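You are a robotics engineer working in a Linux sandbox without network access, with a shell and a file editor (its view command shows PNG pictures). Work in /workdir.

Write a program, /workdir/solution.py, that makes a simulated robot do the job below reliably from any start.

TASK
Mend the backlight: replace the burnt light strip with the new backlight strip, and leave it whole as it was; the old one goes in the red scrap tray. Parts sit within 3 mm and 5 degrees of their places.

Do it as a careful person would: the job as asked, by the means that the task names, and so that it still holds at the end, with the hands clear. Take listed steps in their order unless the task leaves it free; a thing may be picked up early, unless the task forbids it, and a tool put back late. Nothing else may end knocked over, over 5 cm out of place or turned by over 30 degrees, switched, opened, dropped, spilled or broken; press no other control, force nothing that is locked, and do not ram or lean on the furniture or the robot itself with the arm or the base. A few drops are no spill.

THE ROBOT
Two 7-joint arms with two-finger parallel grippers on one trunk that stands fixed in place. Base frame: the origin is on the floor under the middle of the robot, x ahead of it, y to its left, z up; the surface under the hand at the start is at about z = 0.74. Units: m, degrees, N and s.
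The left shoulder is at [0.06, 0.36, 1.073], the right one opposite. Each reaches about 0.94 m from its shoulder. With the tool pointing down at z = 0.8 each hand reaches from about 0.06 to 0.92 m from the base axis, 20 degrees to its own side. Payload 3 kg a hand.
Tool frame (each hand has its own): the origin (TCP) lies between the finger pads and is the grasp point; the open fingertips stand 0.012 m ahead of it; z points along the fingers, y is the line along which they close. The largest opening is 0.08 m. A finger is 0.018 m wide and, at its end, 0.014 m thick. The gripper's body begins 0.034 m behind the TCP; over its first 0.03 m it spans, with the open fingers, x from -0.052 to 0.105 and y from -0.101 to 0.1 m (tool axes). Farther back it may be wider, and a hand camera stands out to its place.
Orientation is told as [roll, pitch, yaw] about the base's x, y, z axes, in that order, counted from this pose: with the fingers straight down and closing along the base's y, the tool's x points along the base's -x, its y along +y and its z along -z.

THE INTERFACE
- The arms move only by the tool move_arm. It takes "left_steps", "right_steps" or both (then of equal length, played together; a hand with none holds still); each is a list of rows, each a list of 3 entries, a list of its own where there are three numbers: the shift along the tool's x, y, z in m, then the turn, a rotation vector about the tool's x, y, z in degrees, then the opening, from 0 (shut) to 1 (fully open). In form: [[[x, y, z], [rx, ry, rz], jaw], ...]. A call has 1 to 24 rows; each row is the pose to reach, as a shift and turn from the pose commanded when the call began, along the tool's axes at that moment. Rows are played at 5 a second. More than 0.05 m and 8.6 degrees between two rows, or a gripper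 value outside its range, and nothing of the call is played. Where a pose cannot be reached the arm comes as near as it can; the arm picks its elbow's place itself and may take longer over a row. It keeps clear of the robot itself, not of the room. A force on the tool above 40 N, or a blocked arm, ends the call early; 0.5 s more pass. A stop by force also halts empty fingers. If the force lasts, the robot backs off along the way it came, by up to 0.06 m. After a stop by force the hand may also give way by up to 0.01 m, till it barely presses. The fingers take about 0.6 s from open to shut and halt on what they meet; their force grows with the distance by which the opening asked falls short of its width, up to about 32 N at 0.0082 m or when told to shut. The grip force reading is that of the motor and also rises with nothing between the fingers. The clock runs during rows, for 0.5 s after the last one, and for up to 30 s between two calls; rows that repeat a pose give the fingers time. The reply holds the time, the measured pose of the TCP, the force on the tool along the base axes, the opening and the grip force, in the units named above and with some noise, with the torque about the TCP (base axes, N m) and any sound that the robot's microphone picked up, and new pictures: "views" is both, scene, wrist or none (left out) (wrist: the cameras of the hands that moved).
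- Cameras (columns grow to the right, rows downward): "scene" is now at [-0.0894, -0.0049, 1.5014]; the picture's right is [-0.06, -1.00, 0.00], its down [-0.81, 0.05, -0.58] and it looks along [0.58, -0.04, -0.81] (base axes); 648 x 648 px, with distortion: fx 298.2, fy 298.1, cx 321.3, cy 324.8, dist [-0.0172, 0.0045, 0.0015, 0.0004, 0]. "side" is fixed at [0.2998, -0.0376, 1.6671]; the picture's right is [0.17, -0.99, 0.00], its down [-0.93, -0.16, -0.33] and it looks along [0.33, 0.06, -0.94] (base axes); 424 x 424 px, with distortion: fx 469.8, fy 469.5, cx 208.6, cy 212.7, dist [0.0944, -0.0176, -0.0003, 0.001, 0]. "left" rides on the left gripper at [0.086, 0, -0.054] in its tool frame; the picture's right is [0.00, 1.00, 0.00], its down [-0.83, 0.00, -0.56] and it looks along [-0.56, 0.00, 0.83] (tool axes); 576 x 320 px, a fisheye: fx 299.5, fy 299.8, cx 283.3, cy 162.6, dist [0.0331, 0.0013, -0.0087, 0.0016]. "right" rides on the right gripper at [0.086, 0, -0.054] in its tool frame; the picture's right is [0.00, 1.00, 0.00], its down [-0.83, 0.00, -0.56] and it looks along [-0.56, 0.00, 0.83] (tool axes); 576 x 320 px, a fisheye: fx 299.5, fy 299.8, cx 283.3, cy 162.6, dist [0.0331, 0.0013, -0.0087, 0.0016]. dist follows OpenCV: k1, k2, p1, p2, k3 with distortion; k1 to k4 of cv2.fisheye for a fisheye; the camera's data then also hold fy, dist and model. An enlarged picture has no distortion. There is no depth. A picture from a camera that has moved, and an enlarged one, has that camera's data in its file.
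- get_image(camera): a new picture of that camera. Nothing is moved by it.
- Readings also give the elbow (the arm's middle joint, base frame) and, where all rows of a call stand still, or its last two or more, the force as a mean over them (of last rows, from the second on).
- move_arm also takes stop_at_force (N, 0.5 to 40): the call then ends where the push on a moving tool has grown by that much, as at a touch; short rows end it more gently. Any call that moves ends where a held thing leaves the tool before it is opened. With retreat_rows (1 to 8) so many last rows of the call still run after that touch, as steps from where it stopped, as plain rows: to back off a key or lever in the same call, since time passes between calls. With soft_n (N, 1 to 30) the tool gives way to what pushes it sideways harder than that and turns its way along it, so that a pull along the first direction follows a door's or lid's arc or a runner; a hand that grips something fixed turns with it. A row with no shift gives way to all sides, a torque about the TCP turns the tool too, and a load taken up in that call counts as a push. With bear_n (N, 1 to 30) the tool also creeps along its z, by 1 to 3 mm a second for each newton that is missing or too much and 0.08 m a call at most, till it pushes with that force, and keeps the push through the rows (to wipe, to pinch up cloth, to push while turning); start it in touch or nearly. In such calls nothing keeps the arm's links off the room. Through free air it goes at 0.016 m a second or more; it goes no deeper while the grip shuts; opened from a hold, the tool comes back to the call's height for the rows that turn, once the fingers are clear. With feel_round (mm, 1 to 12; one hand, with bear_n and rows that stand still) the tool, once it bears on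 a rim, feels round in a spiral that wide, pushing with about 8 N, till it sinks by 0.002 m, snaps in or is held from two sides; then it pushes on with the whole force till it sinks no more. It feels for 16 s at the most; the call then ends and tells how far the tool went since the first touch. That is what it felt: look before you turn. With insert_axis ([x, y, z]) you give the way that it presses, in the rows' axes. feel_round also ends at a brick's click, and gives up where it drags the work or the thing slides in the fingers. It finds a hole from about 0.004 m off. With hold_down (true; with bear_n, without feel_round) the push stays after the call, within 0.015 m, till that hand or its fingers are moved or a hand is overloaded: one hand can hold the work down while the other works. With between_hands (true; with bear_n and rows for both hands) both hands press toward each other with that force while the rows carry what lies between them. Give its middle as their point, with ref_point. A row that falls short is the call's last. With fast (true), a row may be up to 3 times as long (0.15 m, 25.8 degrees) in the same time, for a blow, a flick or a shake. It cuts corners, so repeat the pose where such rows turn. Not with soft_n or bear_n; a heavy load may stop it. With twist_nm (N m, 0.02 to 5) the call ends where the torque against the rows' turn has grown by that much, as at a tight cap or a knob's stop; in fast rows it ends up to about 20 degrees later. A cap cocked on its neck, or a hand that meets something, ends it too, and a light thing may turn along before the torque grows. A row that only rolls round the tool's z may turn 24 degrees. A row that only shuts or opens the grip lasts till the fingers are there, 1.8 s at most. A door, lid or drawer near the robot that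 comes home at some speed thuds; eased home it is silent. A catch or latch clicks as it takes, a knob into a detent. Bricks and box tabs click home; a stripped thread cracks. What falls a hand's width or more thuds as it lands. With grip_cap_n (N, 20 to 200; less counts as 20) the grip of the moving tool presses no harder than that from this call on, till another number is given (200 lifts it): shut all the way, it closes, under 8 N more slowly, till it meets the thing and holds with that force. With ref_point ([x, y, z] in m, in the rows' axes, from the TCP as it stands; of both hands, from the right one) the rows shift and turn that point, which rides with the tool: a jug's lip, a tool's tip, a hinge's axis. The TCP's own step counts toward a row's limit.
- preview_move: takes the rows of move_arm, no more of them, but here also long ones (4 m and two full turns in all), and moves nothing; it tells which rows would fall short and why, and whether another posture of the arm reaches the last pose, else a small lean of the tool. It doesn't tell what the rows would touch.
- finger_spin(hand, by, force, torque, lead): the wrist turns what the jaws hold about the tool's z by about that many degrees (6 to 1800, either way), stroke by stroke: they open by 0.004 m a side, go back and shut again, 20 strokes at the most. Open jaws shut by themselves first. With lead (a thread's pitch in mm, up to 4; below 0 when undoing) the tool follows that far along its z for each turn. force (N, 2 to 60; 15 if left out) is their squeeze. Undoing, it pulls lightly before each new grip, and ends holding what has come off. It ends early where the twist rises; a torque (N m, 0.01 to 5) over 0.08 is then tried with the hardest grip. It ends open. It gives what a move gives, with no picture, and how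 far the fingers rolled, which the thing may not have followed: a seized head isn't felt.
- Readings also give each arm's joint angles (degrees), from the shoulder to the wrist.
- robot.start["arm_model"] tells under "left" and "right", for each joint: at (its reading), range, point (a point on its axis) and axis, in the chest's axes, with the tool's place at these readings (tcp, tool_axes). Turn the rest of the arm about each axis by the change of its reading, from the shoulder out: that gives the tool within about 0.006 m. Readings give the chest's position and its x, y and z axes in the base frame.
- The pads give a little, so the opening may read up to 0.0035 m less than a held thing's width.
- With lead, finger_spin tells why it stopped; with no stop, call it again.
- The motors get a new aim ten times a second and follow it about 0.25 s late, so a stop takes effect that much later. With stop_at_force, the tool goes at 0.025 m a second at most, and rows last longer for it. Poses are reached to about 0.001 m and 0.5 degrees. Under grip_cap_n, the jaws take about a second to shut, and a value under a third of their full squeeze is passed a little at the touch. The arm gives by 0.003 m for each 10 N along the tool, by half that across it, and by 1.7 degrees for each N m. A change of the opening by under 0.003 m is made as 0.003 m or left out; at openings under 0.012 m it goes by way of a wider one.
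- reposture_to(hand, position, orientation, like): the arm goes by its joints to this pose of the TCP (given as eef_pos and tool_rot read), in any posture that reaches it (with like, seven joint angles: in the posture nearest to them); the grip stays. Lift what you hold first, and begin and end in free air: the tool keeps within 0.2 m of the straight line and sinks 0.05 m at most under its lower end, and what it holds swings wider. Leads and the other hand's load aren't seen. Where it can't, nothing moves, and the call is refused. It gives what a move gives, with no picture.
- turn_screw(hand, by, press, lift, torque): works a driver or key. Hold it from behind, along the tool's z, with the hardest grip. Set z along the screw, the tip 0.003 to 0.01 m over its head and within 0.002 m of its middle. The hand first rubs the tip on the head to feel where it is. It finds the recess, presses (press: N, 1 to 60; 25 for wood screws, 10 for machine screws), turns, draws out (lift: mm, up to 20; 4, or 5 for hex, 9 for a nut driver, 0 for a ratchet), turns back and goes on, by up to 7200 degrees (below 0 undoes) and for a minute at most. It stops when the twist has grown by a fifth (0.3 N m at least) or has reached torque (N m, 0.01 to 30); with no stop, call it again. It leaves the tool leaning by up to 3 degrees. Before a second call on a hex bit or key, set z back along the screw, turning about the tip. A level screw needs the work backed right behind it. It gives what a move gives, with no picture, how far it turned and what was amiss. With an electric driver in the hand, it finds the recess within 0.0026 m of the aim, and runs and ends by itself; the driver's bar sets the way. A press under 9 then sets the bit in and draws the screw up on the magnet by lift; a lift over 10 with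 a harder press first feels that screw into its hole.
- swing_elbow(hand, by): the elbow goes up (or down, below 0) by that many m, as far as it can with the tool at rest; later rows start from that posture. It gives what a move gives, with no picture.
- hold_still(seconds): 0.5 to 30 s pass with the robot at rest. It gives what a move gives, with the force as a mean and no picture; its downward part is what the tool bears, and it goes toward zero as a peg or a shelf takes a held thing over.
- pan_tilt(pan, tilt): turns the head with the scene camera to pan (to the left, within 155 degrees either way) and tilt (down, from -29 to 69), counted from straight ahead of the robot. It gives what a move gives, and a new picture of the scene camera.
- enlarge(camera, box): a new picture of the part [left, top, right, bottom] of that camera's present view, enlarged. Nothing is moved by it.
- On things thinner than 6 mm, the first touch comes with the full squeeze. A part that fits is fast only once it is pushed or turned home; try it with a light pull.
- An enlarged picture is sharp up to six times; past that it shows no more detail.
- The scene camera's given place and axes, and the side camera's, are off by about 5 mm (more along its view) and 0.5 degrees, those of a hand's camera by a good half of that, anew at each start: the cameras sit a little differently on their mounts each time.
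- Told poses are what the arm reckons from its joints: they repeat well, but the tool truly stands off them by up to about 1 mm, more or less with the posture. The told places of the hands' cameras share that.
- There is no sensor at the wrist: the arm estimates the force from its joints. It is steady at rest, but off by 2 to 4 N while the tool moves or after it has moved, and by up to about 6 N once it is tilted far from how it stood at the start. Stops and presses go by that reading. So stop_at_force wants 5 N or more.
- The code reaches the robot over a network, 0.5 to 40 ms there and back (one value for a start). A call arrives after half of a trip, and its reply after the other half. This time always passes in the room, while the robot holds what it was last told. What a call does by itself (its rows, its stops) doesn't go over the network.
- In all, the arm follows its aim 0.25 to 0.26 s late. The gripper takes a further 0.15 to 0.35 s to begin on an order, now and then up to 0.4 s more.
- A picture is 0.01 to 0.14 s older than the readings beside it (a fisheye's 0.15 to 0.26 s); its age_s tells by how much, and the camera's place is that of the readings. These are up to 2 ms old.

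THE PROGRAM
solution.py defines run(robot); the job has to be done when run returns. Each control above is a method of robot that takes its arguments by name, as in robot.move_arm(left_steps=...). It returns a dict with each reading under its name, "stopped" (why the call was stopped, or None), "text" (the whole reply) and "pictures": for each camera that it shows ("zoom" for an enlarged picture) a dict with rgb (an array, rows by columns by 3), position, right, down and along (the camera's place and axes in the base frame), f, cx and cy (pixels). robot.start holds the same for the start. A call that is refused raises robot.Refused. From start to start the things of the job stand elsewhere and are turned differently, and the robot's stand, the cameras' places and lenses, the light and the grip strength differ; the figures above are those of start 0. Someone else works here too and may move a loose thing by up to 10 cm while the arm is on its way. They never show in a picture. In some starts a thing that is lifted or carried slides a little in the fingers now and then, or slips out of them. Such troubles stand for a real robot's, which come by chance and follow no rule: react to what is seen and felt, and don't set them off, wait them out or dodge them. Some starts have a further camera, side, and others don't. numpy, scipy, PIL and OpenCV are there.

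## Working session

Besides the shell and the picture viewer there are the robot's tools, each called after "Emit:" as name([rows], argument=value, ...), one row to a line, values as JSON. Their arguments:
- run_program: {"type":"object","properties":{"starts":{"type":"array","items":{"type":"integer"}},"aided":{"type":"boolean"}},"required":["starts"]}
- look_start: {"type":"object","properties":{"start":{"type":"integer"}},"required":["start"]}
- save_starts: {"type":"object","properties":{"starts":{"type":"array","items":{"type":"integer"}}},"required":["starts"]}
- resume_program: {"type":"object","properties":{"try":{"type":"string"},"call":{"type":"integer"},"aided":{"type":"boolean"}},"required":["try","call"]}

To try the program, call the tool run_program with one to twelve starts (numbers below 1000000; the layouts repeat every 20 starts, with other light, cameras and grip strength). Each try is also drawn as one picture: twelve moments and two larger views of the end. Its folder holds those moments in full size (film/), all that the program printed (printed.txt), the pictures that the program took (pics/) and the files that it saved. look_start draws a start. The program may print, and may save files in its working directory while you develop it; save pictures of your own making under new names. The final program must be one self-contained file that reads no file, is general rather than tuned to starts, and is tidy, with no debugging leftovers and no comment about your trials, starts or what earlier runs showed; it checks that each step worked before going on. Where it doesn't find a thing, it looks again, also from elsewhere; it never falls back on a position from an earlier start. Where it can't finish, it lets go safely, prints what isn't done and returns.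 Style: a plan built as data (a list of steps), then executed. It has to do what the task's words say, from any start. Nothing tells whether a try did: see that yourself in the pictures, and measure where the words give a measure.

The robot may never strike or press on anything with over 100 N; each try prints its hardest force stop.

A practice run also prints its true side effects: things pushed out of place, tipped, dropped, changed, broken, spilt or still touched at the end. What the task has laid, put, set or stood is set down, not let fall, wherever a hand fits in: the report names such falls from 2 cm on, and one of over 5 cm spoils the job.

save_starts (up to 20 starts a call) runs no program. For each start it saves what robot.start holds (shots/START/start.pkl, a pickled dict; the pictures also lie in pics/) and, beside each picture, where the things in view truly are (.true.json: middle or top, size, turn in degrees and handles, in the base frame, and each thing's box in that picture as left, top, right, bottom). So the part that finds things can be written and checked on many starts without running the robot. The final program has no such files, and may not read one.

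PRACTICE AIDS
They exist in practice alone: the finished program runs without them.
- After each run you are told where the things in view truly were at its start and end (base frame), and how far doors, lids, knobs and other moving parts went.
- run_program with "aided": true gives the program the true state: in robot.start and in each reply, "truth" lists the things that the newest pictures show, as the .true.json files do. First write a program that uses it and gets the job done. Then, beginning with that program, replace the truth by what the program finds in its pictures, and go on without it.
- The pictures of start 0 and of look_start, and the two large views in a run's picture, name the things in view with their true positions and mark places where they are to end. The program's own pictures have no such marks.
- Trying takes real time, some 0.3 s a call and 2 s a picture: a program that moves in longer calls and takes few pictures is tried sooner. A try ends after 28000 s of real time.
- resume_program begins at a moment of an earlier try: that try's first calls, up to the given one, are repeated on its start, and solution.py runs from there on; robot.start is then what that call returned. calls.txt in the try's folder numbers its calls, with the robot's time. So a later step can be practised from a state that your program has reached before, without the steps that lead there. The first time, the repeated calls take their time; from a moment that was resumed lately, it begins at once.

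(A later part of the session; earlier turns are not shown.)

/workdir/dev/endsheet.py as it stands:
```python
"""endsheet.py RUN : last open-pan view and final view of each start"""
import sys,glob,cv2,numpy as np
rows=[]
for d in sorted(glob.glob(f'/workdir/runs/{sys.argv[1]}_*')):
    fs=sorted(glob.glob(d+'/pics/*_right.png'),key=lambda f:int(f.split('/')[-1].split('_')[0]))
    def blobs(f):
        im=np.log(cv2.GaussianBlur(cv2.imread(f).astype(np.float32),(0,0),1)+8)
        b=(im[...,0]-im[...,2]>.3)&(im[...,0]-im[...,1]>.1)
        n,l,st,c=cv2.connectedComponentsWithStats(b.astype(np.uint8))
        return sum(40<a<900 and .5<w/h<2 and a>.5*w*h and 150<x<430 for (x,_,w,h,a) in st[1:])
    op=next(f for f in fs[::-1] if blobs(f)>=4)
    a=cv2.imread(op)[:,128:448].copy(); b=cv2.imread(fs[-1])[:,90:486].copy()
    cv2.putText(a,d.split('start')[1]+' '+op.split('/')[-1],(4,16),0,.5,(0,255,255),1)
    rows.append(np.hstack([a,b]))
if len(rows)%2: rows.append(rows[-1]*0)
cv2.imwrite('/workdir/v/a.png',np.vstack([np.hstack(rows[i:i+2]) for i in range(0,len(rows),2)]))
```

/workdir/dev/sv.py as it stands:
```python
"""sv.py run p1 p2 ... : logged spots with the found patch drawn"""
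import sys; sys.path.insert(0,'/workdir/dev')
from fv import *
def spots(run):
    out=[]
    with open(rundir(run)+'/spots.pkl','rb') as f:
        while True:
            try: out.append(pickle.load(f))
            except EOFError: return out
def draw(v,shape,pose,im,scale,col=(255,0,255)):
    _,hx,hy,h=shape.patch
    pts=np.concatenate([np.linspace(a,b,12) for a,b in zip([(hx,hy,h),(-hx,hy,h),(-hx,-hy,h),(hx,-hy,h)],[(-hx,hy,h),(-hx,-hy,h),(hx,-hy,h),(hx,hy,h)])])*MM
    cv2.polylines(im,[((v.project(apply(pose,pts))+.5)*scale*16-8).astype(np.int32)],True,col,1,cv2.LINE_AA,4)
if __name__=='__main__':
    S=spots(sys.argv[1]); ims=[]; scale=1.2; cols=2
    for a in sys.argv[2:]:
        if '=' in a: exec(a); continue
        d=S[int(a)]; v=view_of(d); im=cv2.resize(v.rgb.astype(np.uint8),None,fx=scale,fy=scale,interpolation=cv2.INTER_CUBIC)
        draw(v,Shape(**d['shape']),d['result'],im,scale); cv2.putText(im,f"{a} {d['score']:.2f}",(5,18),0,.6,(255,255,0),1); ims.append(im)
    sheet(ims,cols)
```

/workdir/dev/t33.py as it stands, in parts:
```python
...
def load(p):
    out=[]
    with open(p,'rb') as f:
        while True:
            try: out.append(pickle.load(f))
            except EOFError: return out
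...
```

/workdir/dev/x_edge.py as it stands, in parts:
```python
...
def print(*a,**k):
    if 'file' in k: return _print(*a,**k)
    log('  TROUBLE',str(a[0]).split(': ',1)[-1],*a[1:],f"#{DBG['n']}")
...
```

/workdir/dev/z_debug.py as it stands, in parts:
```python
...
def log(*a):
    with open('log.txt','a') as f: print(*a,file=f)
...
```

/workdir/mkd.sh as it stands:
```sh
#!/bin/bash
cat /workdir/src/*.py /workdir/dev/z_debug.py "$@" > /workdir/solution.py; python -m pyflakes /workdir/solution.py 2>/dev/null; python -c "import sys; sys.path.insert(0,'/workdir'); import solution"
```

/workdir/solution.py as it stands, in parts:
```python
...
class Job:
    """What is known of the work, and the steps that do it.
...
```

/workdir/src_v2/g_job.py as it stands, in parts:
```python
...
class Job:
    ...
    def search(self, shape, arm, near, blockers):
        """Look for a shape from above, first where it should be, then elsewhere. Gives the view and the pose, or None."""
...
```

View /workdir/v/a.png

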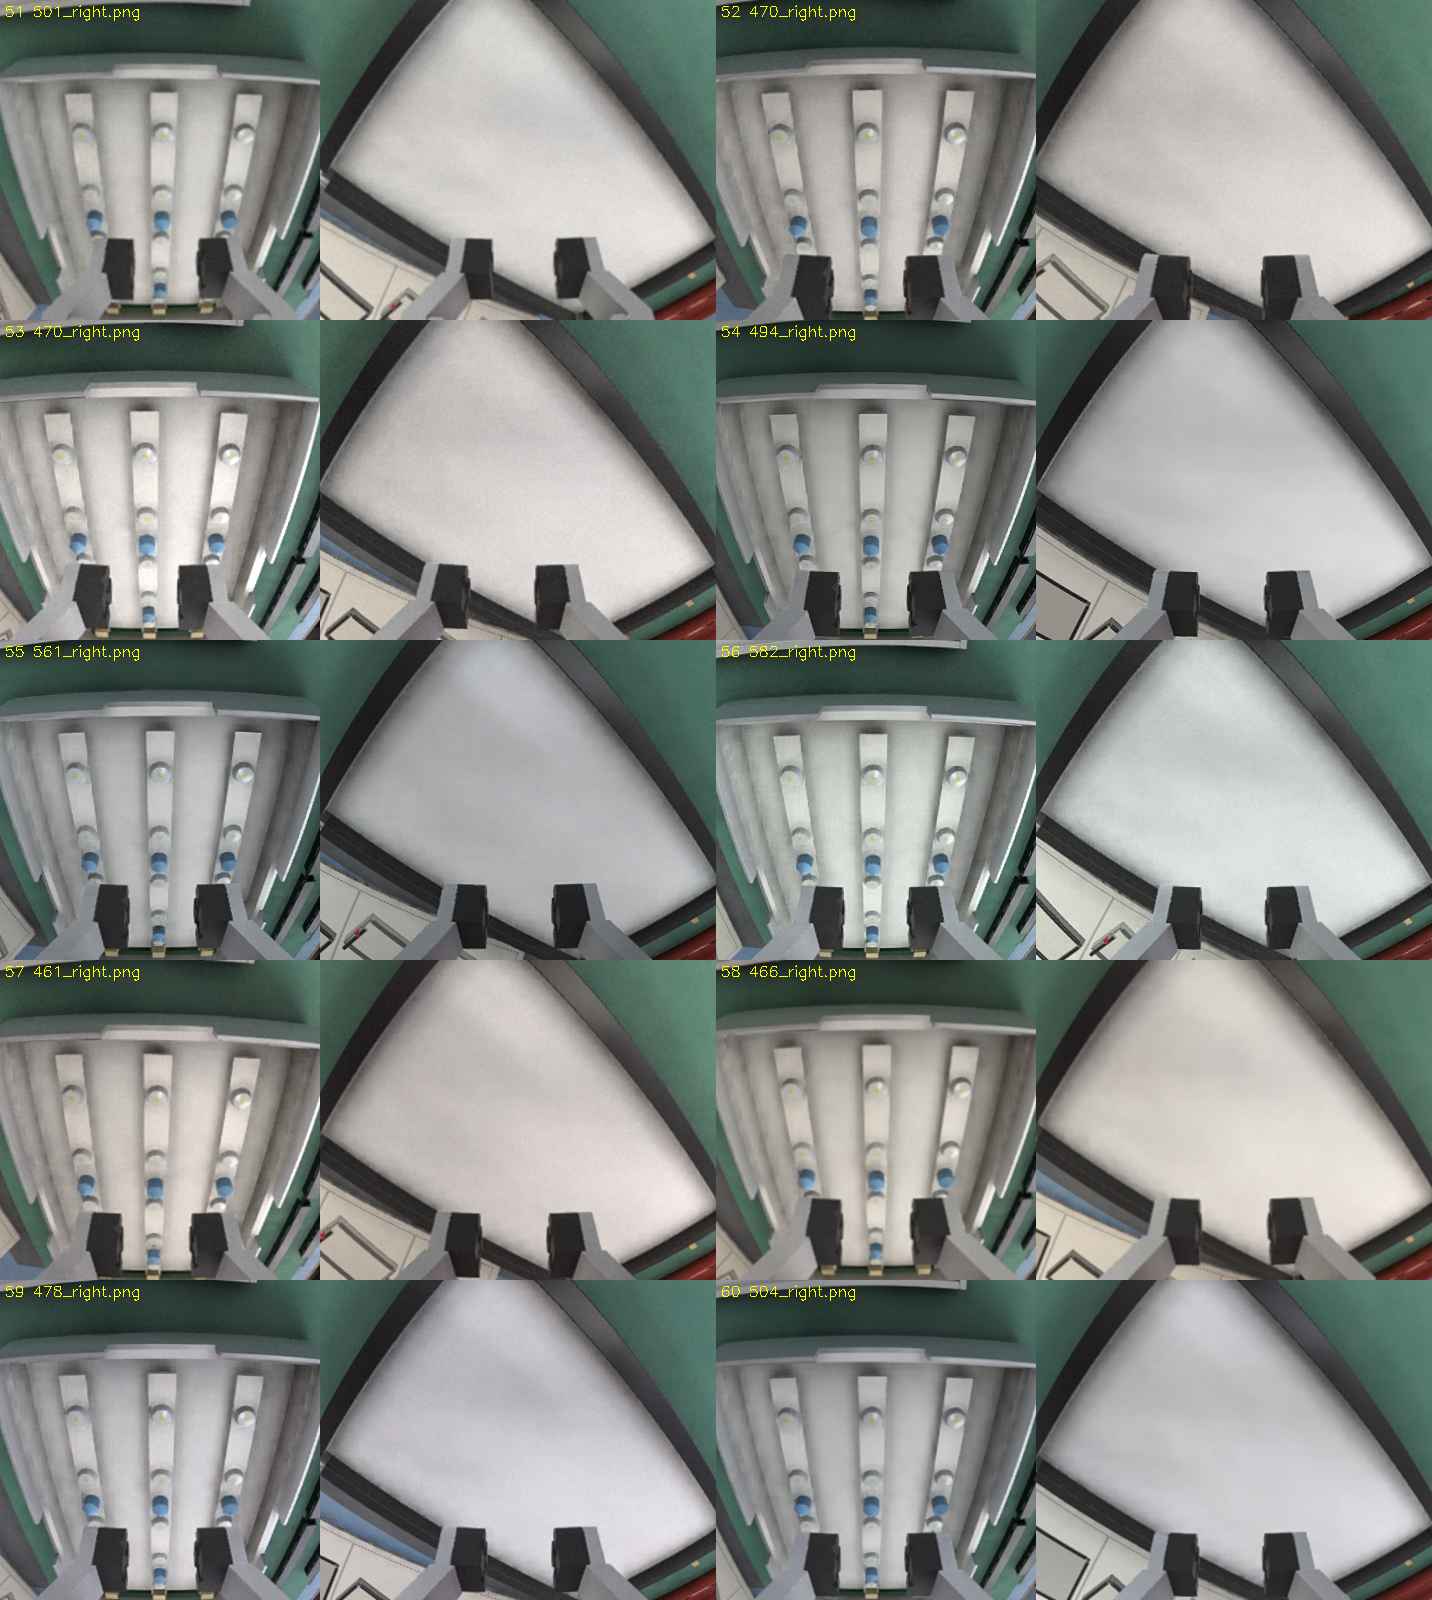

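Emit:
run_program(starts=[61,62,63,64,65,66,67,68,69,70])

```text
start 61: the program ran to its end; ended at 841 s after 625 calls; force stops 1, the hardest at 40 N; side effects: none; picture: runs/044_start61/film.png
truly, at the start (base frame, m): new backlight strip middle [0.567, 0.135, 0.763], turned 0.0 degrees; framed diffuser middle [0.597, -0.09, 0.782], turned -90.0 degrees; long rim bar middle [0.506, -0.09, 0.786], turned -90.0 degrees; long rim bar middle [0.688, -0.09, 0.786], turned -90.0 degrees; short rim bar middle [0.597, 0.061, 0.786], turned -90.0 degrees; short rim bar middle [0.597, -0.241, 0.786], turned -90.0 degrees; backlight scrap top [0.602, 0.211, 0.752], turned 88.0 degrees; red scrap tray middle [0.602, 0.211, 0.759], turned 88.0 degrees; repair board middle [0.567, -0.12, 0.749], turned -90.0 degrees; backlight pan middle [0.597, -0.09, 0.768], turned -90.0 degrees
truly, at the end (base frame, m): new backlight strip middle [0.599, -0.092, 0.762], turned -90.0 degrees; framed diffuser middle [0.599, -0.092, 0.782], turned -90.0 degrees; long rim bar middle [0.508, -0.091, 0.786], turned -90.0 degrees; long rim bar middle [0.69, -0.092, 0.786], turned -91.0 degrees; short rim bar middle [0.6, 0.06, 0.786], turned -90.0 degrees; short rim bar middle [0.598, -0.243, 0.786], turned -91.0 degrees; burnt light strip middle [0.602, 0.21, 0.757], turned -2.0 degrees; backlight scrap top [0.602, 0.211, 0.752], turned 88.0 degrees; red scrap tray middle [0.602, 0.211, 0.759], turned 88.0 degrees; white lead plug middle [0.696, -0.643, 0.752], turned 0.0 degrees; repair board middle [0.567, -0.12, 0.749], turned -90.0 degrees; grey lead plug middle [0.684, -0.703, 0.752], turned -2.0 degrees; yellow cloth middle [0.77, 0.484, 0.76],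 its own corners [[0.677, 0.554, 0.741], [0.712, 0.452, 0.741], [0.832, 0.389, 0.741], [0.763, 0.57, 0.758]], 22% lying open; backlight pan middle [0.599, -0.092, 0.768], turned -90.0 degrees; lead board middle [0.79, -0.698, 0.744], turned -90.0 degrees; grey lead middle [0.79, -0.703, 0.751]
Could not take off the right rim bar: stopped in row 13 (right hand): the held thing left the tool; the commanded pose is now the measured one.

start 62: the program ran to its end; ended at 872 s after 643 calls; force stops 2, the hardest at 40 N; side effects: none; picture: runs/044_start62/film.png
truly, at the start (base frame, m): new backlight strip middle [0.467, 0.185, 0.763], turned 0.0 degrees; framed diffuser middle [0.497, -0.04, 0.782], turned -90.0 degrees; long rim bar middle [0.406, -0.04, 0.786], turned -90.0 degrees; long rim bar middle [0.588, -0.04, 0.786], turned -90.0 degrees; short rim bar middle [0.497, 0.111, 0.786], turned -90.0 degrees; short rim bar middle [0.497, -0.191, 0.786], turned -90.0 degrees; backlight scrap top [0.467, 0.295, 0.752], turned -90.0 degrees; red scrap tray middle [0.467, 0.295, 0.759], turned -90.0 degrees; leaflet middle [0.756, -0.128, 0.873], turned -88.0 degrees; backlight pan middle [0.497, -0.04, 0.768], turned -90.0 degrees; repair board middle [0.467, -0.07, 0.749], turned -90.0 degrees; yellow cloth middle [0.67, 0.534, 0.76], its own corners [[0.577, 0.604, 0.741], [0.612, 0.502, 0.741], [0.732, 0.439, 0.741], [0.663, 0.62, 0.758]], 22% lying open
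truly, at the end (base frame, m): new backlight strip middle [0.498, -0.04, 0.762], turned -90.0 degrees; framed diffuser middle [0.498, -0.041, 0.782], turned -90.0 degrees; long rim bar middle [0.407, -0.041, 0.786], turned -90.0 degrees; long rim bar middle [0.589, -0.04, 0.786], turned -90.0 degrees; short rim bar middle [0.498, 0.111, 0.786], turned -90.0 degrees; short rim bar middle [0.498, -0.192, 0.786], turned -90.0 degrees; burnt light strip middle [0.468, 0.294, 0.757], turned 0.0 degrees; backlight scrap top [0.467, 0.295, 0.752], turned -90.0 degrees; red scrap tray middle [0.467, 0.295, 0.759], turned -90.0 degrees; white lead plug middle [0.596, -0.593, 0.752], turned 0.0 degrees; repair board middle [0.467, -0.07, 0.749], turned -90.0 degrees; grey lead plug middle [0.584, -0.653, 0.752], turned -2.0 degrees; yellow cloth middle [0.67, 0.534, 0.76], its own corners [[0.577, 0.604, 0.741], [0.612, 0.502, 0.741], [0.732, 0.439, 0.741], [0.663, 0.62, 0.758]], 22% lying open; backlight pan middle [0.498, -0.041, 0.768], turned -90.0 degrees; leaflet middle [0.756, -0.128, 0.873], turned -88.0 degrees; lead board middle [0.69, -0.648, 0.744], turned -90.0 degrees
Could not put in the near rim bar: the near rim bar is not where it was.

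start 63: the program ran to its end; ended at 832 s after 627 calls; force stops 1, the hardest at 40 N; side effects: none; picture: runs/044_start63/film.png
truly, at the start (base frame, m): new backlight strip middle [0.617, 0.135, 0.763], turned 0.0 degrees; framed diffuser middle [0.647, -0.09, 0.782], turned -90.0 degrees; long rim bar middle [0.556, -0.09, 0.786], turned -90.0 degrees; long rim bar middle [0.738, -0.09, 0.786], turned -90.0 degrees; short rim bar middle [0.647, 0.061, 0.786], turned -90.0 degrees; short rim bar middle [0.647, -0.241, 0.786], turned -90.0 degrees; backlight scrap top [0.617, 0.245, 0.752], turned -90.0 degrees; red scrap tray middle [0.617, 0.245, 0.759], turned -90.0 degrees; repair board middle [0.617, -0.12, 0.749], turned -90.0 degrees; backlight pan middle [0.647, -0.09, 0.768], turned -90.0 degrees; leaflet middle [0.918, -0.211, 0.873], turned -89.0 degrees
truly, at the end (base frame, m): new backlight strip middle [0.649, -0.092, 0.762], turned -90.0 degrees; framed diffuser middle [0.649, -0.092, 0.782], turned -90.0 degrees; long rim bar middle [0.558, -0.092, 0.786], turned -90.0 degrees; long rim bar middle [0.74, -0.092, 0.786], turned -90.0 degrees; short rim bar middle [0.649, 0.06, 0.786], turned -90.0 degrees; short rim bar middle [0.649, -0.243, 0.786], turned -90.0 degrees; burnt light strip middle [0.617, 0.244, 0.757], turned 0.0 degrees; backlight scrap top [0.617, 0.245, 0.752], turned -90.0 degrees; red scrap tray middle [0.617, 0.245, 0.759], turned -90.0 degrees; white lead plug middle [0.746, -0.643, 0.752], turned 0.0 degrees; repair board middle [0.617, -0.12, 0.749], turned -90.0 degrees; grey lead plug middle [0.733, -0.703, 0.752], turned -2.0 degrees; yellow cloth middle [0.82, 0.484, 0.76],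 its own corners [[0.727, 0.553, 0.741], [0.762, 0.452, 0.741], [0.883, 0.389, 0.741], [0.813, 0.57, 0.758]], 22% lying open; leaflet middle [0.918, -0.211, 0.873], turned -89.0 degrees; backlight pan middle [0.649, -0.092, 0.768], turned -90.0 degrees; lead board middle [0.84, -0.698, 0.744], turned -90.0 degrees

start 64: the program ran to its end; ended at 805 s after 606 calls; force stops 1, the hardest at 40 N; side effects: none; picture: runs/044_start64/film.png
truly, at the start (base frame, m): new backlight strip middle [0.517, 0.085, 0.763], turned 0.0 degrees; framed diffuser middle [0.547, -0.14, 0.782], turned -90.0 degrees; long rim bar middle [0.456, -0.14, 0.786], turned -90.0 degrees; long rim bar middle [0.638, -0.14, 0.786], turned -90.0 degrees; short rim bar middle [0.547, 0.011, 0.786], turned -90.0 degrees; short rim bar middle [0.547, -0.291, 0.786], turned -90.0 degrees; backlight scrap top [0.517, 0.195, 0.752], turned -90.0 degrees; red scrap tray middle [0.517, 0.195, 0.759], turned -90.0 degrees; repair board middle [0.517, -0.17, 0.749], turned -90.0 degrees; backlight pan middle [0.547, -0.14, 0.768], turned -90.0 degrees; yellow cloth middle [0.72, 0.434, 0.76], its own corners [[0.627, 0.504, 0.741], [0.662, 0.402, 0.741], [0.782, 0.339, 0.741], [0.713, 0.52, 0.758]], 22% lying open; leaflet middle [0.824, -0.093, 0.873], turned -90.0 degrees
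truly, at the end (base frame, m): new backlight strip middle [0.548, -0.142, 0.762], turned -91.0 degrees; framed diffuser middle [0.548, -0.142, 0.782], turned -91.0 degrees; long rim bar middle [0.456, -0.141, 0.786], turned -91.0 degrees; long rim bar middle [0.639, -0.144, 0.786], turned -91.0 degrees; short rim bar middle [0.55, 0.009, 0.786], turned -91.0 degrees; short rim bar middle [0.546, -0.294, 0.786], turned -91.0 degrees; burnt light strip middle [0.517, 0.192, 0.757], turned 0.0 degrees; backlight scrap top [0.517, 0.195, 0.752], turned -90.0 degrees; red scrap tray middle [0.517, 0.195, 0.759], turned -90.0 degrees; white lead plug middle [0.646, -0.693, 0.752], turned 0.0 degrees; repair board middle [0.517, -0.17, 0.749], turned -90.0 degrees; grey lead plug middle [0.634, -0.753, 0.752], turned -2.0 degrees; yellow cloth middle [0.72, 0.434, 0.76], its own corners [[0.627, 0.504, 0.741], [0.662, 0.402, 0.741], [0.782, 0.339, 0.741], [0.713, 0.52, 0.758]], 22% lying open; backlight pan middle [0.548, -0.143, 0.768], turned -91.0 degrees; blue lead plug middle [0.604, -0.808, 0.752], turned -4.0 degrees; lead board middle [0.74, -0.748, 0.744], turned -90.0 degrees

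start 65: the program ran to its end; ended at 803 s after 575 calls; force stops 1, the hardest at 40 N; side effects: none; picture: runs/044_start65/film.png
truly, at the start (base frame, m): new backlight strip middle [0.517, 0.085, 0.763], turned 0.0 degrees; framed diffuser middle [0.547, -0.14, 0.782], turned -90.0 degrees; long rim bar middle [0.456, -0.14, 0.786], turned -90.0 degrees; long rim bar middle [0.638, -0.14, 0.786], turned -90.0 degrees; short rim bar middle [0.547, 0.011, 0.786], turned -90.0 degrees; short rim bar middle [0.547, -0.291, 0.786], turned -90.0 degrees; backlight scrap top [0.517, 0.195, 0.752], turned -90.0 degrees; red scrap tray middle [0.517, 0.195, 0.759], turned -90.0 degrees; repair board middle [0.517, -0.17, 0.749], turned -90.0 degrees; backlight pan middle [0.547, -0.14, 0.768], turned -90.0 degrees; yellow cloth middle [0.72, 0.434, 0.76], its own corners [[0.627, 0.504, 0.741], [0.662, 0.402, 0.741], [0.782, 0.339, 0.741], [0.713, 0.52, 0.758]], 22% lying open; leaflet middle [0.811, -0.156, 0.873], turned -90.0 degrees
truly, at the end (base frame, m): new backlight strip middle [0.548, -0.14, 0.762], turned -90.0 degrees; framed diffuser middle [0.548, -0.14, 0.782], turned -90.0 degrees; long rim bar middle [0.457, -0.139, 0.786], turned -90.0 degrees; long rim bar middle [0.639, -0.141, 0.786], turned -91.0 degrees; short rim bar middle [0.549, 0.011, 0.786], turned -90.0 degrees; short rim bar middle [0.547, -0.291, 0.786], turned -90.0 degrees; burnt light strip middle [0.518, 0.195, 0.757], turned 0.0 degrees; backlight scrap top [0.517, 0.195, 0.752], turned -90.0 degrees; red scrap tray middle [0.517, 0.195, 0.759], turned -90.0 degrees; white lead plug middle [0.646, -0.693, 0.752], turned 0.0 degrees; repair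 board middle [0.517, -0.17, 0.749], turned -90.0 degrees; grey lead plug middle [0.634, -0.753, 0.752], turned -2.0 degrees; yellow cloth middle [0.72, 0.434, 0.76], its own corners [[0.627, 0.504, 0.741], [0.662, 0.402, 0.741], [0.782, 0.339, 0.741], [0.713, 0.52, 0.758]], 22% lying open; backlight pan middle [0.548, -0.14, 0.768], turned -90.0 degrees; blue lead plug middle [0.604, -0.808, 0.752], turned -4.0 degrees; lead board middle [0.74, -0.748, 0.744], turned -90.0 degrees

start 66: the program ran to its end; ended at 797 s after 585 calls; force stops 1, the hardest at 40 N; side effects: none; picture: runs/044_start66/film.png
truly, at the start (base frame, m): new backlight strip middle [0.467, 0.185, 0.763], turned 0.0 degrees; framed diffuser middle [0.497, -0.04, 0.782], turned -90.0 degrees; long rim bar middle [0.406, -0.04, 0.786], turned -90.0 degrees; long rim bar middle [0.588, -0.04, 0.786], turned -90.0 degrees; short rim bar middle [0.497, 0.111, 0.786], turned -90.0 degrees; short rim bar middle [0.497, -0.191, 0.786], turned -90.0 degrees; backlight scrap top [0.467, 0.295, 0.752], turned -90.0 degrees; leaflet middle [0.791, -0.083, 0.873], turned -86.0 degrees; red scrap tray middle [0.467, 0.295, 0.759], turned -90.0 degrees; backlight pan middle [0.497, -0.04, 0.768], turned -90.0 degrees; repair board middle [0.467, -0.07, 0.749], turned -90.0 degrees
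truly, at the end (base frame, m): new backlight strip middle [0.497, -0.04, 0.762], turned -90.0 degrees; framed diffuser middle [0.497, -0.04, 0.782], turned -90.0 degrees; long rim bar middle [0.406, -0.04, 0.786], turned -90.0 degrees; long rim bar middle [0.589, -0.04, 0.786], turned -90.0 degrees; short rim bar middle [0.497, 0.111, 0.786], turned -90.0 degrees; short rim bar middle [0.497, -0.191, 0.786], turned -90.0 degrees; burnt light strip middle [0.467, 0.294, 0.757], turned 0.0 degrees; backlight scrap top [0.467, 0.295, 0.752], turned -90.0 degrees; red scrap tray middle [0.467, 0.295, 0.759], turned -90.0 degrees; white lead plug middle [0.596, -0.593, 0.752], turned 0.0 degrees; repair board middle [0.467, -0.07, 0.749], turned -90.0 degrees; grey lead plug middle [0.584, -0.653, 0.752], turned -2.0 degrees; yellow cloth middle [0.67, 0.534, 0.76], its own corners [[0.577, 0.604, 0.741], [0.612, 0.502, 0.741], [0.732, 0.439, 0.741], [0.663, 0.62, 0.758]], 22% lying open; backlight pan middle [0.497, -0.04, 0.768], turned -90.0 degrees; white lead middle [0.69, -0.593, 0.751]; blue lead plug middle [0.554, -0.708, 0.752], turned -4.0 degrees

start 67: the program ran to its end; ended at 791 s after 592 calls; force stops 2, the hardest at 40 N; side effects: none; picture: runs/044_start67/film.png
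truly, at the start (base frame, m): new backlight strip middle [0.517, 0.135, 0.763], turned 0.0 degrees; framed diffuser middle [0.547, -0.09, 0.782], turned -90.0 degrees; long rim bar middle [0.456, -0.09, 0.786], turned -90.0 degrees; long rim bar middle [0.638, -0.09, 0.786], turned -90.0 degrees; short rim bar middle [0.547, 0.061, 0.786], turned -90.0 degrees; short rim bar middle [0.547, -0.241, 0.786], turned -90.0 degrees; backlight scrap top [0.517, 0.245, 0.752], turned -90.0 degrees; backlight pan middle [0.547, -0.09, 0.768], turned -90.0 degrees; repair board middle [0.517, -0.12, 0.749], turned -90.0 degrees; red scrap tray middle [0.517, 0.245, 0.759], turned -90.0 degrees; leaflet middle [0.839, -0.03, 0.873], turned -95.0 degrees; yellow cloth middle [0.72, 0.484, 0.76], its own corners [[0.627, 0.554, 0.741], [0.662, 0.452, 0.741], [0.782, 0.389, 0.741], [0.713, 0.57, 0.758]], 22% lying open
truly, at the end (base frame, m): new backlight strip middle [0.549, -0.091, 0.762], turned -90.0 degrees; framed diffuser middle [0.549, -0.091, 0.782], turned -90.0 degrees; long rim bar middle [0.458, -0.091, 0.786], turned -90.0 degrees; long rim bar middle [0.64, -0.091, 0.786], turned -90.0 degrees; short rim bar middle [0.549, 0.06, 0.786], turned -90.0 degrees; short rim bar middle [0.549, -0.242, 0.786], turned -90.0 degrees; burnt light strip middle [0.516, 0.243, 0.757], turned 0.0 degrees; backlight scrap top [0.517, 0.245, 0.752], turned -90.0 degrees; red scrap tray middle [0.517, 0.245, 0.759], turned -90.0 degrees; white lead plug middle [0.646, -0.643, 0.752], turned 0.0 degrees; repair board middle [0.517, -0.12, 0.749], turned -90.0 degrees; grey lead plug middle [0.634, -0.703, 0.752], turned -2.0 degrees; yellow cloth middle [0.72, 0.484, 0.76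], its own corners [[0.627, 0.554, 0.741], [0.662, 0.452, 0.741], [0.782, 0.389, 0.741], [0.713, 0.57, 0.758]], 22% lying open; backlight pan middle [0.549, -0.091, 0.768], turned -90.0 degrees; blue lead plug middle [0.604, -0.758, 0.752], turned -4.0 degrees; lead board middle [0.74, -0.698, 0.744], turned -90.0 degrees

start 68: the program ran to its end; ended at 630 s after 399 calls; force stops 1, the hardest at 40 N; side effects: backlight pan was pushed out of place; picture: runs/044_start68/film.png
truly, at the start (base frame, m): new backlight strip middle [0.517, 0.085, 0.763], turned 0.0 degrees; framed diffuser middle [0.547, -0.14, 0.782], turned -90.0 degrees; long rim bar middle [0.456, -0.14, 0.786], turned -90.0 degrees; long rim bar middle [0.638, -0.14, 0.786], turned -90.0 degrees; short rim bar middle [0.547, 0.011, 0.786], turned -90.0 degrees; short rim bar middle [0.547, -0.291, 0.786], turned -90.0 degrees; backlight scrap top [0.517, 0.195, 0.752], turned -90.0 degrees; repair board middle [0.517, -0.17, 0.749], turned -90.0 degrees; backlight pan middle [0.547, -0.14, 0.768], turned -90.0 degrees; red scrap tray middle [0.517, 0.195, 0.759], turned -90.0 degrees; leaflet middle [0.835, -0.17, 0.873], turned -99.0 degrees
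truly, at the end (base frame, m): new backlight strip middle [0.517, 0.085, 0.763], turned 0.0 degrees; framed diffuser middle [0.444, -0.148, 0.782], turned -89.0 degrees; long rim bar middle [0.325, -0.284, 0.746], turned -89.0 degrees; long rim bar middle [0.364, -0.169, 0.789], turned -89.0 degrees; short rim bar middle [0.332, -0.054, 0.746], turned 170.0 degrees; short rim bar middle [0.441, -0.529, 0.754], turned 0.0 degrees; backlight scrap top [0.517, 0.195, 0.752], turned -90.0 degrees; red scrap tray middle [0.517, 0.195, 0.759], turned -90.0 degrees; white lead plug middle [0.646, -0.693, 0.752], turned 0.0 degrees; repair board middle [0.517, -0.17, 0.749], turned -90.0 degrees; grey lead plug middle [0.633, -0.753, 0.752], turned -2.0 degrees; yellow cloth middle [0.72, 0.434, 0.76], its own corners [[0.627, 0.503, 0.741], [0.662, 0.402, 0.741], [0.783, 0.339, 0.741], [0.713, 0.52, 0.758]], 22% lying open; white lead middle [0.74, -0.693, 0.751]; backlight pan middle [0.444, -0.148, 0.768], turned -89.0 degrees; blue lead plug middle [0.603, -0.808, 0.752], turned -4.0 degrees; lead board middle [0.74, -0.748, 0.744], turned -90.0 degrees
Could not take off the diffuser: the pan cannot be measured.
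Could not take off the diffuser: the pan cannot be measured.
Could not take off the diffuser: something is in the way of gripping the diffuser.
Could not take off the diffuser: something is in the way of gripping the diffuser.
Could not take off the diffuser: something is in the way of gripping the diffuser.
Could not take off the diffuser: something is in the way of gripping the diffuser.
Could not take off the diffuser: something is in the way of gripping the diffuser.
Could not take off the diffuser: something is in the way of gripping the diffuser.
Could not take off the diffuser: something is in the way of gripping the diffuser.
Could not take off the diffuser: something is in the way of gripping the diffuser.
Not done: take off the diffuser; find the burnt strip; take off the left support pin; take off the right support pin; scrap the burnt strip; put in the new strip; put in the right support pin; put in the left support pin; put in the diffuser; put in the far rim bar; put in the near rim bar; put in the left rim bar; put in the right rim bar; look the backlight over

start 69: the program ran to its end; ended at 812 s after 610 calls; force stops 2, the hardest at 40 N; side effects: none; picture: runs/044_start69/film.png
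truly, at the start (base frame, m): new backlight strip middle [0.517, 0.135, 0.763], turned 0.0 degrees; framed diffuser middle [0.547, -0.09, 0.782], turned -90.0 degrees; long rim bar middle [0.456, -0.09, 0.786], turned -90.0 degrees; long rim bar middle [0.638, -0.09, 0.786], turned -90.0 degrees; short rim bar middle [0.547, 0.061, 0.786], turned -90.0 degrees; short rim bar middle [0.547, -0.241, 0.786], turned -90.0 degrees; backlight scrap top [0.517, 0.245, 0.752], turned -90.0 degrees; red scrap tray middle [0.517, 0.245, 0.759], turned -90.0 degrees; repair board middle [0.517, -0.12, 0.749], turned -90.0 degrees; backlight pan middle [0.547, -0.09, 0.768], turned -90.0 degrees; leaflet middle [0.842, -0.119, 0.873], turned -88.0 degrees
truly, at the end (base frame, m): new backlight strip middle [0.548, -0.089, 0.762], turned -90.0 degrees; framed diffuser middle [0.548, -0.089, 0.782], turned -90.0 degrees; long rim bar middle [0.457, -0.088, 0.786], turned -90.0 degrees; long rim bar middle [0.64, -0.089, 0.786], turned -90.0 degrees; short rim bar middle [0.549, 0.062, 0.786], turned -90.0 degrees; short rim bar middle [0.547, -0.24, 0.786], turned -90.0 degrees; burnt light strip middle [0.518, 0.243, 0.757], turned 0.0 degrees; backlight scrap top [0.517, 0.245, 0.752], turned -90.0 degrees; red scrap tray middle [0.517, 0.245, 0.759], turned -90.0 degrees; white lead plug middle [0.646, -0.643, 0.752], turned 0.0 degrees; repair board middle [0.517, -0.12, 0.749], turned -90.0 degrees; grey lead plug middle [0.634, -0.703, 0.752], turned -2.0 degrees; yellow cloth middle [0.72, 0.484, 0.76], its own corners [[0.627, 0.554, 0.741], [0.662, 0.452, 0.741], [0.782, 0.389, 0.741], [0.713, 0.57, 0.758]], 22% lying open; backlight pan middle [0.548, -0.089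, 0.768], turned -90.0 degrees; blue lead plug middle [0.604, -0.758, 0.752], turned -4.0 degrees; lead board middle [0.74, -0.698, 0.744], turned -90.0 degrees

start 70: the program ran to its end; ended at 803 s after 588 calls; force stops 1, the hardest at 40 N; side effects: none; picture: runs/044_start70/film.png
truly, at the start (base frame, m): new backlight strip middle [0.517, 0.135, 0.763], turned 0.0 degrees; framed diffuser middle [0.547, -0.09, 0.782], turned -90.0 degrees; long rim bar middle [0.456, -0.09, 0.786], turned -90.0 degrees; long rim bar middle [0.638, -0.09, 0.786], turned -90.0 degrees; short rim bar middle [0.547, 0.061, 0.786], turned -90.0 degrees; short rim bar middle [0.547, -0.241, 0.786], turned -90.0 degrees; backlight scrap top [0.517, 0.245, 0.752], turned -90.0 degrees; red scrap tray middle [0.517, 0.245, 0.759], turned -90.0 degrees; repair board middle [0.517, -0.12, 0.749], turned -90.0 degrees; backlight pan middle [0.547, -0.09, 0.768], turned -90.0 degrees; leaflet middle [0.812, -0.171, 0.873], turned -86.0 degrees
truly, at the end (base frame, m): new backlight strip middle [0.548, -0.091, 0.762], turned -90.0 degrees; framed diffuser middle [0.548, -0.091, 0.782], turned -90.0 degrees; long rim bar middle [0.457, -0.091, 0.786], turned -90.0 degrees; long rim bar middle [0.639, -0.09, 0.786], turned -90.0 degrees; short rim bar middle [0.548, 0.061, 0.786], turned -90.0 degrees; short rim bar middle [0.548, -0.242, 0.786], turned -90.0 degrees; burnt light strip middle [0.518, 0.245, 0.757], turned -1.0 degrees; backlight scrap top [0.517, 0.246, 0.752], turned -90.0 degrees; red scrap tray middle [0.517, 0.246, 0.759], turned -90.0 degrees; white lead plug middle [0.646, -0.643, 0.752], turned 0.0 degrees; repair board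 middle [0.517, -0.12, 0.749], turned -90.0 degrees; grey lead plug middle [0.634, -0.703, 0.752], turned -2.0 degrees; yellow cloth middle [0.72, 0.484, 0.76], its own corners [[0.627, 0.554, 0.741], [0.662, 0.452, 0.741], [0.782, 0.389, 0.741], [0.713, 0.57, 0.758]], 22% lying open; backlight pan middle [0.548, -0.091, 0.768], turned -90.0 degrees; leaflet middle [0.812, -0.171, 0.873], turned -86.0 degrees; blue lead plug middle [0.604, -0.758, 0.752], turned -4.0 degrees
```

```bash
cd /workdir && md5sum solution.py; cp solution.py solution_v11.py; cp -r src src_v11; ls runs/044_start68/pics | grep png | tr '\n' ' '; awk '{print}' runs/044_start68/calls.txt | sed -n 185,262p | awk '{printf "%s:%s:%s ", $1,$2,substr($4,1,4)}'; python dev/endsheet.py 044 2>&1 | tail -1
```

```text
adfc7e5aaf860d9ff71082ab62261d3d  solution.py
000_left.png 000_right.png 000_scene.png 000_side.png 003_scene.png 010_right.png 019_right.png 023_right.png 027_right.png 031_right.png 037_left.png 046_left.png 050_left.png 053_left.png 057_left.png 060_left.png 066_right.png 099_right.png 103_right.png 115_left.png 151_left.png 154_left.png 167_right.png 190_right.png 194_right.png 203_right.png 233_right.png 237_right.png 244_right.png 247_right.png 250_right.png 254_right.png 257_right.png 260_right.png 263_right.png 271_right.png 274_right.png 277_right.png 280_right.png 283_right.png 287_right.png 294_right.png 297_right.png 300_right.png 303_right.png 307_right.png 320_right.png 326_left.png 329_left.png 335_right.png 338_right.png 341_right.png 345_right.png 358_right.png 372_right.png 385_right.png 399_right.png 402_right.png 416_right.png 429_right.png 185:319.0:move 186:320.1:move 187:321.3:move 188:322.4:move 189:323.5:move 190:325.4:move 191:326.5:move 192:327.6:move 193:328.8:move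 194:329.9:move 195:331.0:move 196:332.1:move 197:333.3:move 198:334.1:move 199:335.9:move 200:336.7:move 201:338.6:move 202:339.7:repo 203:341.6:move 204:342.7:hold 205:342.7:get_ 206:346.4:move 207:347.5:hold 208:347.6:get_ 209:348.3:move 210:349.3:move 211:350.5:move 212:352.1:move 213:353.9:move 214:355.0:hold 215:355.0:get_ 216:356.8:move 217:358.0:hold 218:358.0:get_ 219:360.2:move 220:361.3:hold 221:361.4:get_ 222:364.3:move 223:365.4:hold 224:365.5:get_ 225:367.3:move 226:368.4:hold 227:368.4:get_ 228:371.9:move 229:373.0:hold 230:373.0:get_ 231:375.0:move 232:376.1:hold 233:376.1:get_ 234:378.9:hold 235:379.8:move 236:382.8:move 237:384.8:repo 238:387.0:move 239:388.1:hold 240:388.1:get_ 241:390.1:move 242:391.2:hold 243:391.2:get_ 244:394.5:move 245:395.6:hold 246:395.6:get_ 247:397.5:move 248:398.6:hold 249:398.6:get_ 250:401.7:move 251:402.8:hold 252:402.9:get_ 253:404.7:move 254:405.8:hold 255:405.8:get_ 256:408.7:hold 257:409.6:move 258:412.5:move 259:413.7:repo 260:415.7:move 261:416.8:hold 262:416.8:get_ StopIteration
```

```bash
cd /workdir && python - <<'E'
import cv2,numpy as np,json
d='runs/044_start68/pics/'
ims=[]
for n in ('203','233','237','244','250','287'):
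    im=cv2.resize(cv2.imread(d+n+'_right.png'),None,fx=1.2,fy=1.2); j=json.load(open(d+n+'_right.json'))
    print(n,j.get('position'),j.get('time_s'))
    cv2.putText(im,n,(5,20),0,.7,(0,255,255),2); ims.append(im)
cv2.imwrite('v/a.png',np.vstack([np.hstack(ims[i:i+2]) for i in (0,2,4)]))
E
sed -n 158,185p runs/044_start68/calls.txt | awk '{printf "%s:%s:%s ", $1,$2,substr($4,1,4)}'; ls runs/044_start68/film
```

```text
203 [0.4611, -0.2641, 0.927] None
233 [0.6381, -0.2907, 0.8722] None
237 [0.3625, -0.3212, 0.8712] None
244 [0.4614, -0.2645, 0.9273] None
250 [0.3189, -0.1463, 1.0823] None
287 [0.3211, -0.1501, 1.0819] None
158:284.8:move 159:285.9:move 160:286.6:move 161:288.5:move 162:289.5:repo 163:290.6:move 164:291.7:hold 165:291.8:get_ 166:293.9:move 167:295.1:hold 168:295.1:get_ 169:296.0:move 170:298.2:move 171:300.0:move 172:301.3:move 173:302.2:move 174:303.1:move 175:304.9:move 176:306.0:hold 177:306.0:get_ 178:308.3:repo 179:309.2:move 180:310.8:move 181:312.1:move 182:314.9:repo 183:315.8:move 184:317.1:move 185:319.0:move 00_0s.png
01_32s.png
02_48s.png
03_97s.png
04_152s.png
05_189s.png
06_224s.png
07_278s.png
08_346s.png
09_430s.png
10_513s.png
11_630s.png
```

View /workdir/v/a.png

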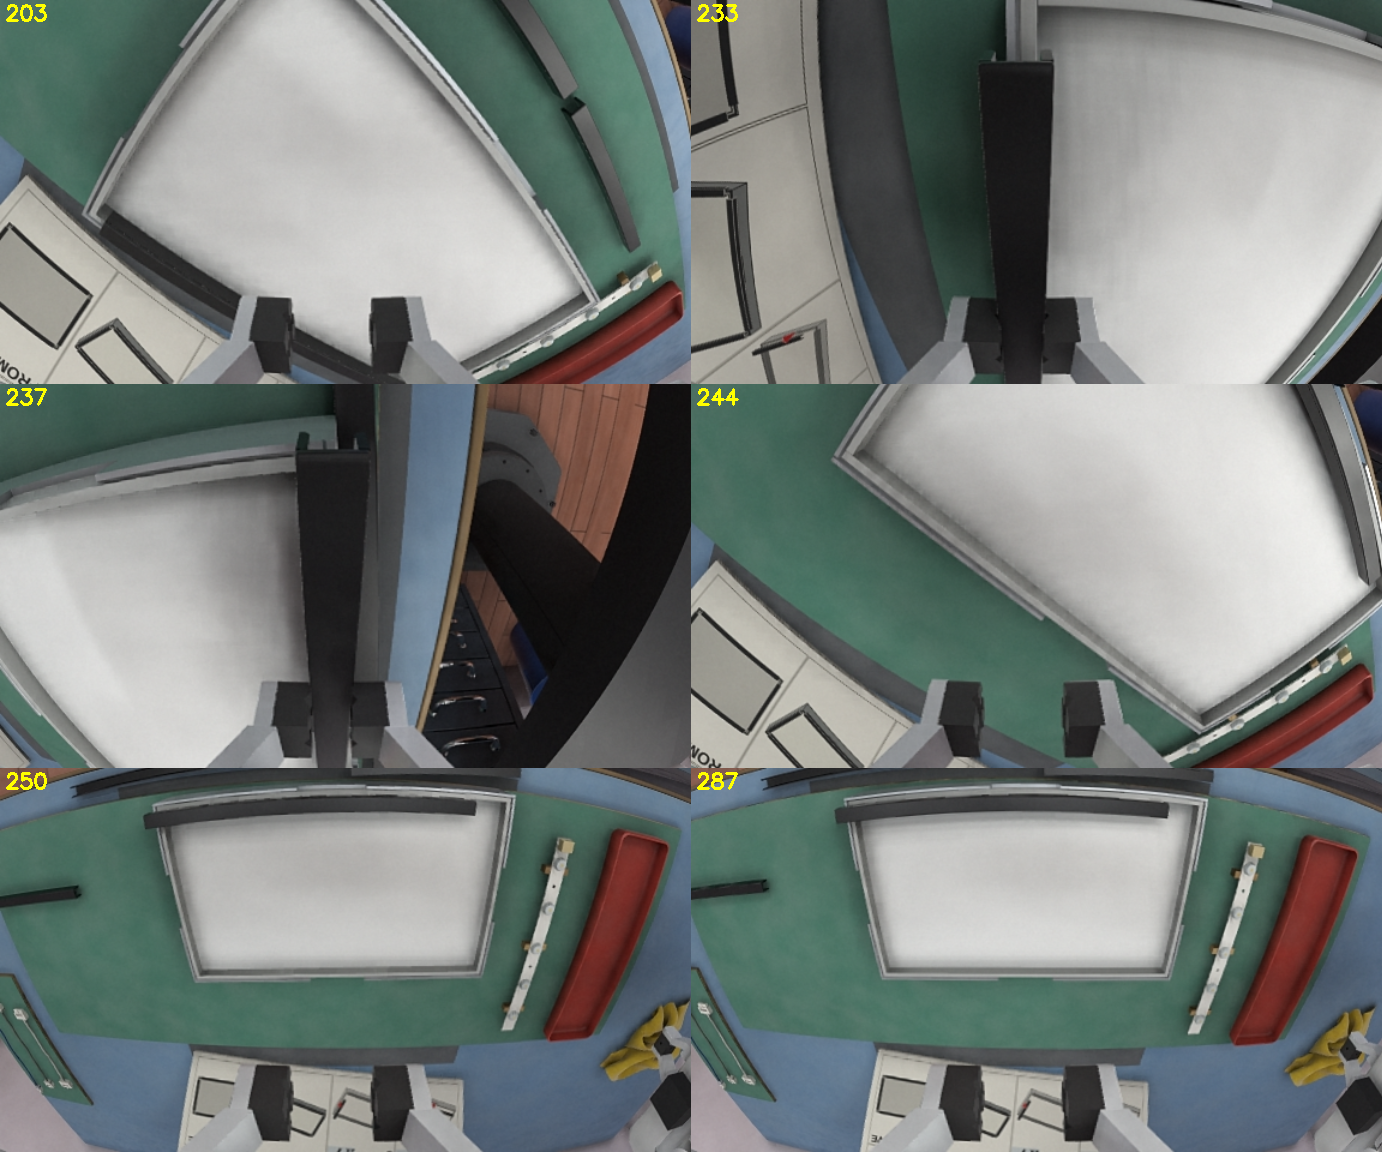

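```bash
cd /workdir && cat > dev/x_short.py <<'E'

# experiment: only take the bars off
_plan=Job.plan
Job.plan=lambda self:_plan(self)[:8]
E
./mkd.sh dev/x_short.py
python - <<'E'
import sys; sys.path.insert(0,'/workdir/dev')
from sv import *
import re
for d in sorted(glob.glob('/workdir/runs/040_*')+glob.glob('/workdir/runs/042_*')+glob.glob('/workdir/runs/033_*')):
    cur=None; out=[]
    for l in open(d+'/log.txt'):
        if l.startswith('=='): cur=l
        if l.startswith('  hold') and 'set_aside' in cur and ('near rim' in cur or 'far rim' in cur):
            m=re.search(r'\[(.*?) \| (.*?)\].*tilt (\d+)',l)
            if m: out.append(f"{cur.split()[2][0]}:{m.group(2).split()[1]}/{m.group(3)}"+'A'*('ASKEW' in l))
    print(d[-11:],' '.join(out[:8]))
E
```

```text
033_start31 n:-0.00/0 n:0.00/1 f:0.00/0 f:0.00/0
033_start32 n:0.00/0 n:0.00/1 f:0.01/0 f:0.01/1
033_start33 n:-0.00/0 n:-0.00/0 f:-0.01/1 f:-0.01/1
033_start34 n:0.00/0 n:0.01/0 n:-0.01/0A n:-0.01/1A f:0.00/0 f:0.00/0
033_start35 n:-0.00/0 n:-0.00/1 f:-0.00/0 f:0.00/1
033_start36 n:0.00/1 n:0.00/1 f:0.00/0 f:0.00/1
033_start37 n:0.00/0 n:0.00/1 f:0.00/0 f:0.00/1
033_start38 n:-0.00/0 n:-0.01/0 f:-0.00/0 f:-0.00/0
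033_start39 n:0.00/0 n:0.00/1 f:0.00/1 f:0.00/0
033_start40 n:-0.00/0 n:-0.00/0 f:0.00/0 f:0.00/0
040_start41 n:0.00/0 n:0.00/0 f:0.01/0 f:0.01/1
040_start42 n:0.00/0 n:0.00/1 f:0.00/0 f:0.00/0
040_start43 n:-0.00/1 n:-0.00/0 f:-0.01/0 f:-0.01/1
040_start44 n:-0.00/0 n:-0.00/1 f:0.00/0 f:-0.00/0
040_start45 n:0.00/0 n:0.01/0 f:0.00/0 f:-0.00/0
040_start46 n:-0.01/0 n:-0.01/1 f:-0.00/0 f:-0.00/1
040_start47 n:-0.01/0 n:-0.01/1 f:-0.01/0 f:-0.01/1
040_start48 n:-0.00/0 n:-0.01/1 f:-0.00/0 f:-0.00/1
040_start49 n:-0.00/0 n:-0.01/0 f:0.00/0
040_start50 n:0.00/0 n:0.00/1 f:0.00/0 f:0.00/1
042_start14 n:-0.01/0 n:-0.01/1 n:-0.00/0A n:-0.01/0A f:0.00/1 f:-0.00/1 f:-0.00/0A f:-0.00/0A
042_start16 n:-0.02/0 n:-0.02/1 n:-0.02/180A n:0.01/179A f:-0.01/0 f:-0.01/1 f:0.02/179A f:0.02/179A
/042_start2 n:0.01/0 n:0.00/0 n:0.01/90A n:0.01/90A f:0.01/0 f:0.00/0 f:0.00/0A f:0.00/1A
/042_start9 n:-0.00/0 n:-0.00/1 n:-0.01/0A n:-0.01/1A f:-0.01/0 f:-0.00/1 f:-0.01/90A f:-0.01/90A
```

Emit:
run_program(starts=[68], aided=true)

```text
start 68: the program ran to its end; ended at 345 s after 213 calls; force stops 1, the hardest at 40 N; side effects: none; picture: runs/045_start68/film.png
truly, at the start (base frame, m): new backlight strip middle [0.517, 0.085, 0.763], turned 0.0 degrees; framed diffuser middle [0.547, -0.14, 0.782], turned -90.0 degrees; long rim bar middle [0.456, -0.14, 0.786], turned -90.0 degrees; long rim bar middle [0.638, -0.14, 0.786], turned -90.0 degrees; short rim bar middle [0.547, 0.011, 0.786], turned -90.0 degrees; short rim bar middle [0.547, -0.291, 0.786], turned -90.0 degrees; backlight scrap top [0.517, 0.195, 0.752], turned -90.0 degrees; repair board middle [0.517, -0.17, 0.749], turned -90.0 degrees; backlight pan middle [0.547, -0.14, 0.768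], turned -90.0 degrees; red scrap tray middle [0.517, 0.195, 0.759], turned -90.0 degrees; leaflet middle [0.835, -0.17, 0.873], turned -99.0 degrees
truly, at the end (base frame, m): new backlight strip middle [0.517, 0.085, 0.763], turned 0.0 degrees; framed diffuser middle [0.548, -0.14, 0.782], turned -90.0 degrees; long rim bar middle [0.402, -0.28, 0.754], turned -90.0 degrees; long rim bar middle [0.364, -0.17, 0.754], turned -90.0 degrees; short rim bar middle [0.403, -0.049, 0.754], turned -180.0 degrees; short rim bar middle [0.441, -0.529, 0.754], turned 0.0 degrees; backlight scrap top [0.517, 0.195, 0.752], turned -90.0 degrees; red scrap tray middle [0.517, 0.195, 0.759], turned -90.0 degrees; repair board middle [0.517, -0.17, 0.749], turned -90.0 degrees; backlight pan middle [0.548, -0.14, 0.768], turned -90.0 degrees; yellow cloth middle [0.72, 0.434, 0.76], its own corners [[0.627, 0.503, 0.741], [0.662, 0.402, 0.741], [0.783, 0.339, 0.741], [0.713, 0.52, 0.758]], 22% lying open
```

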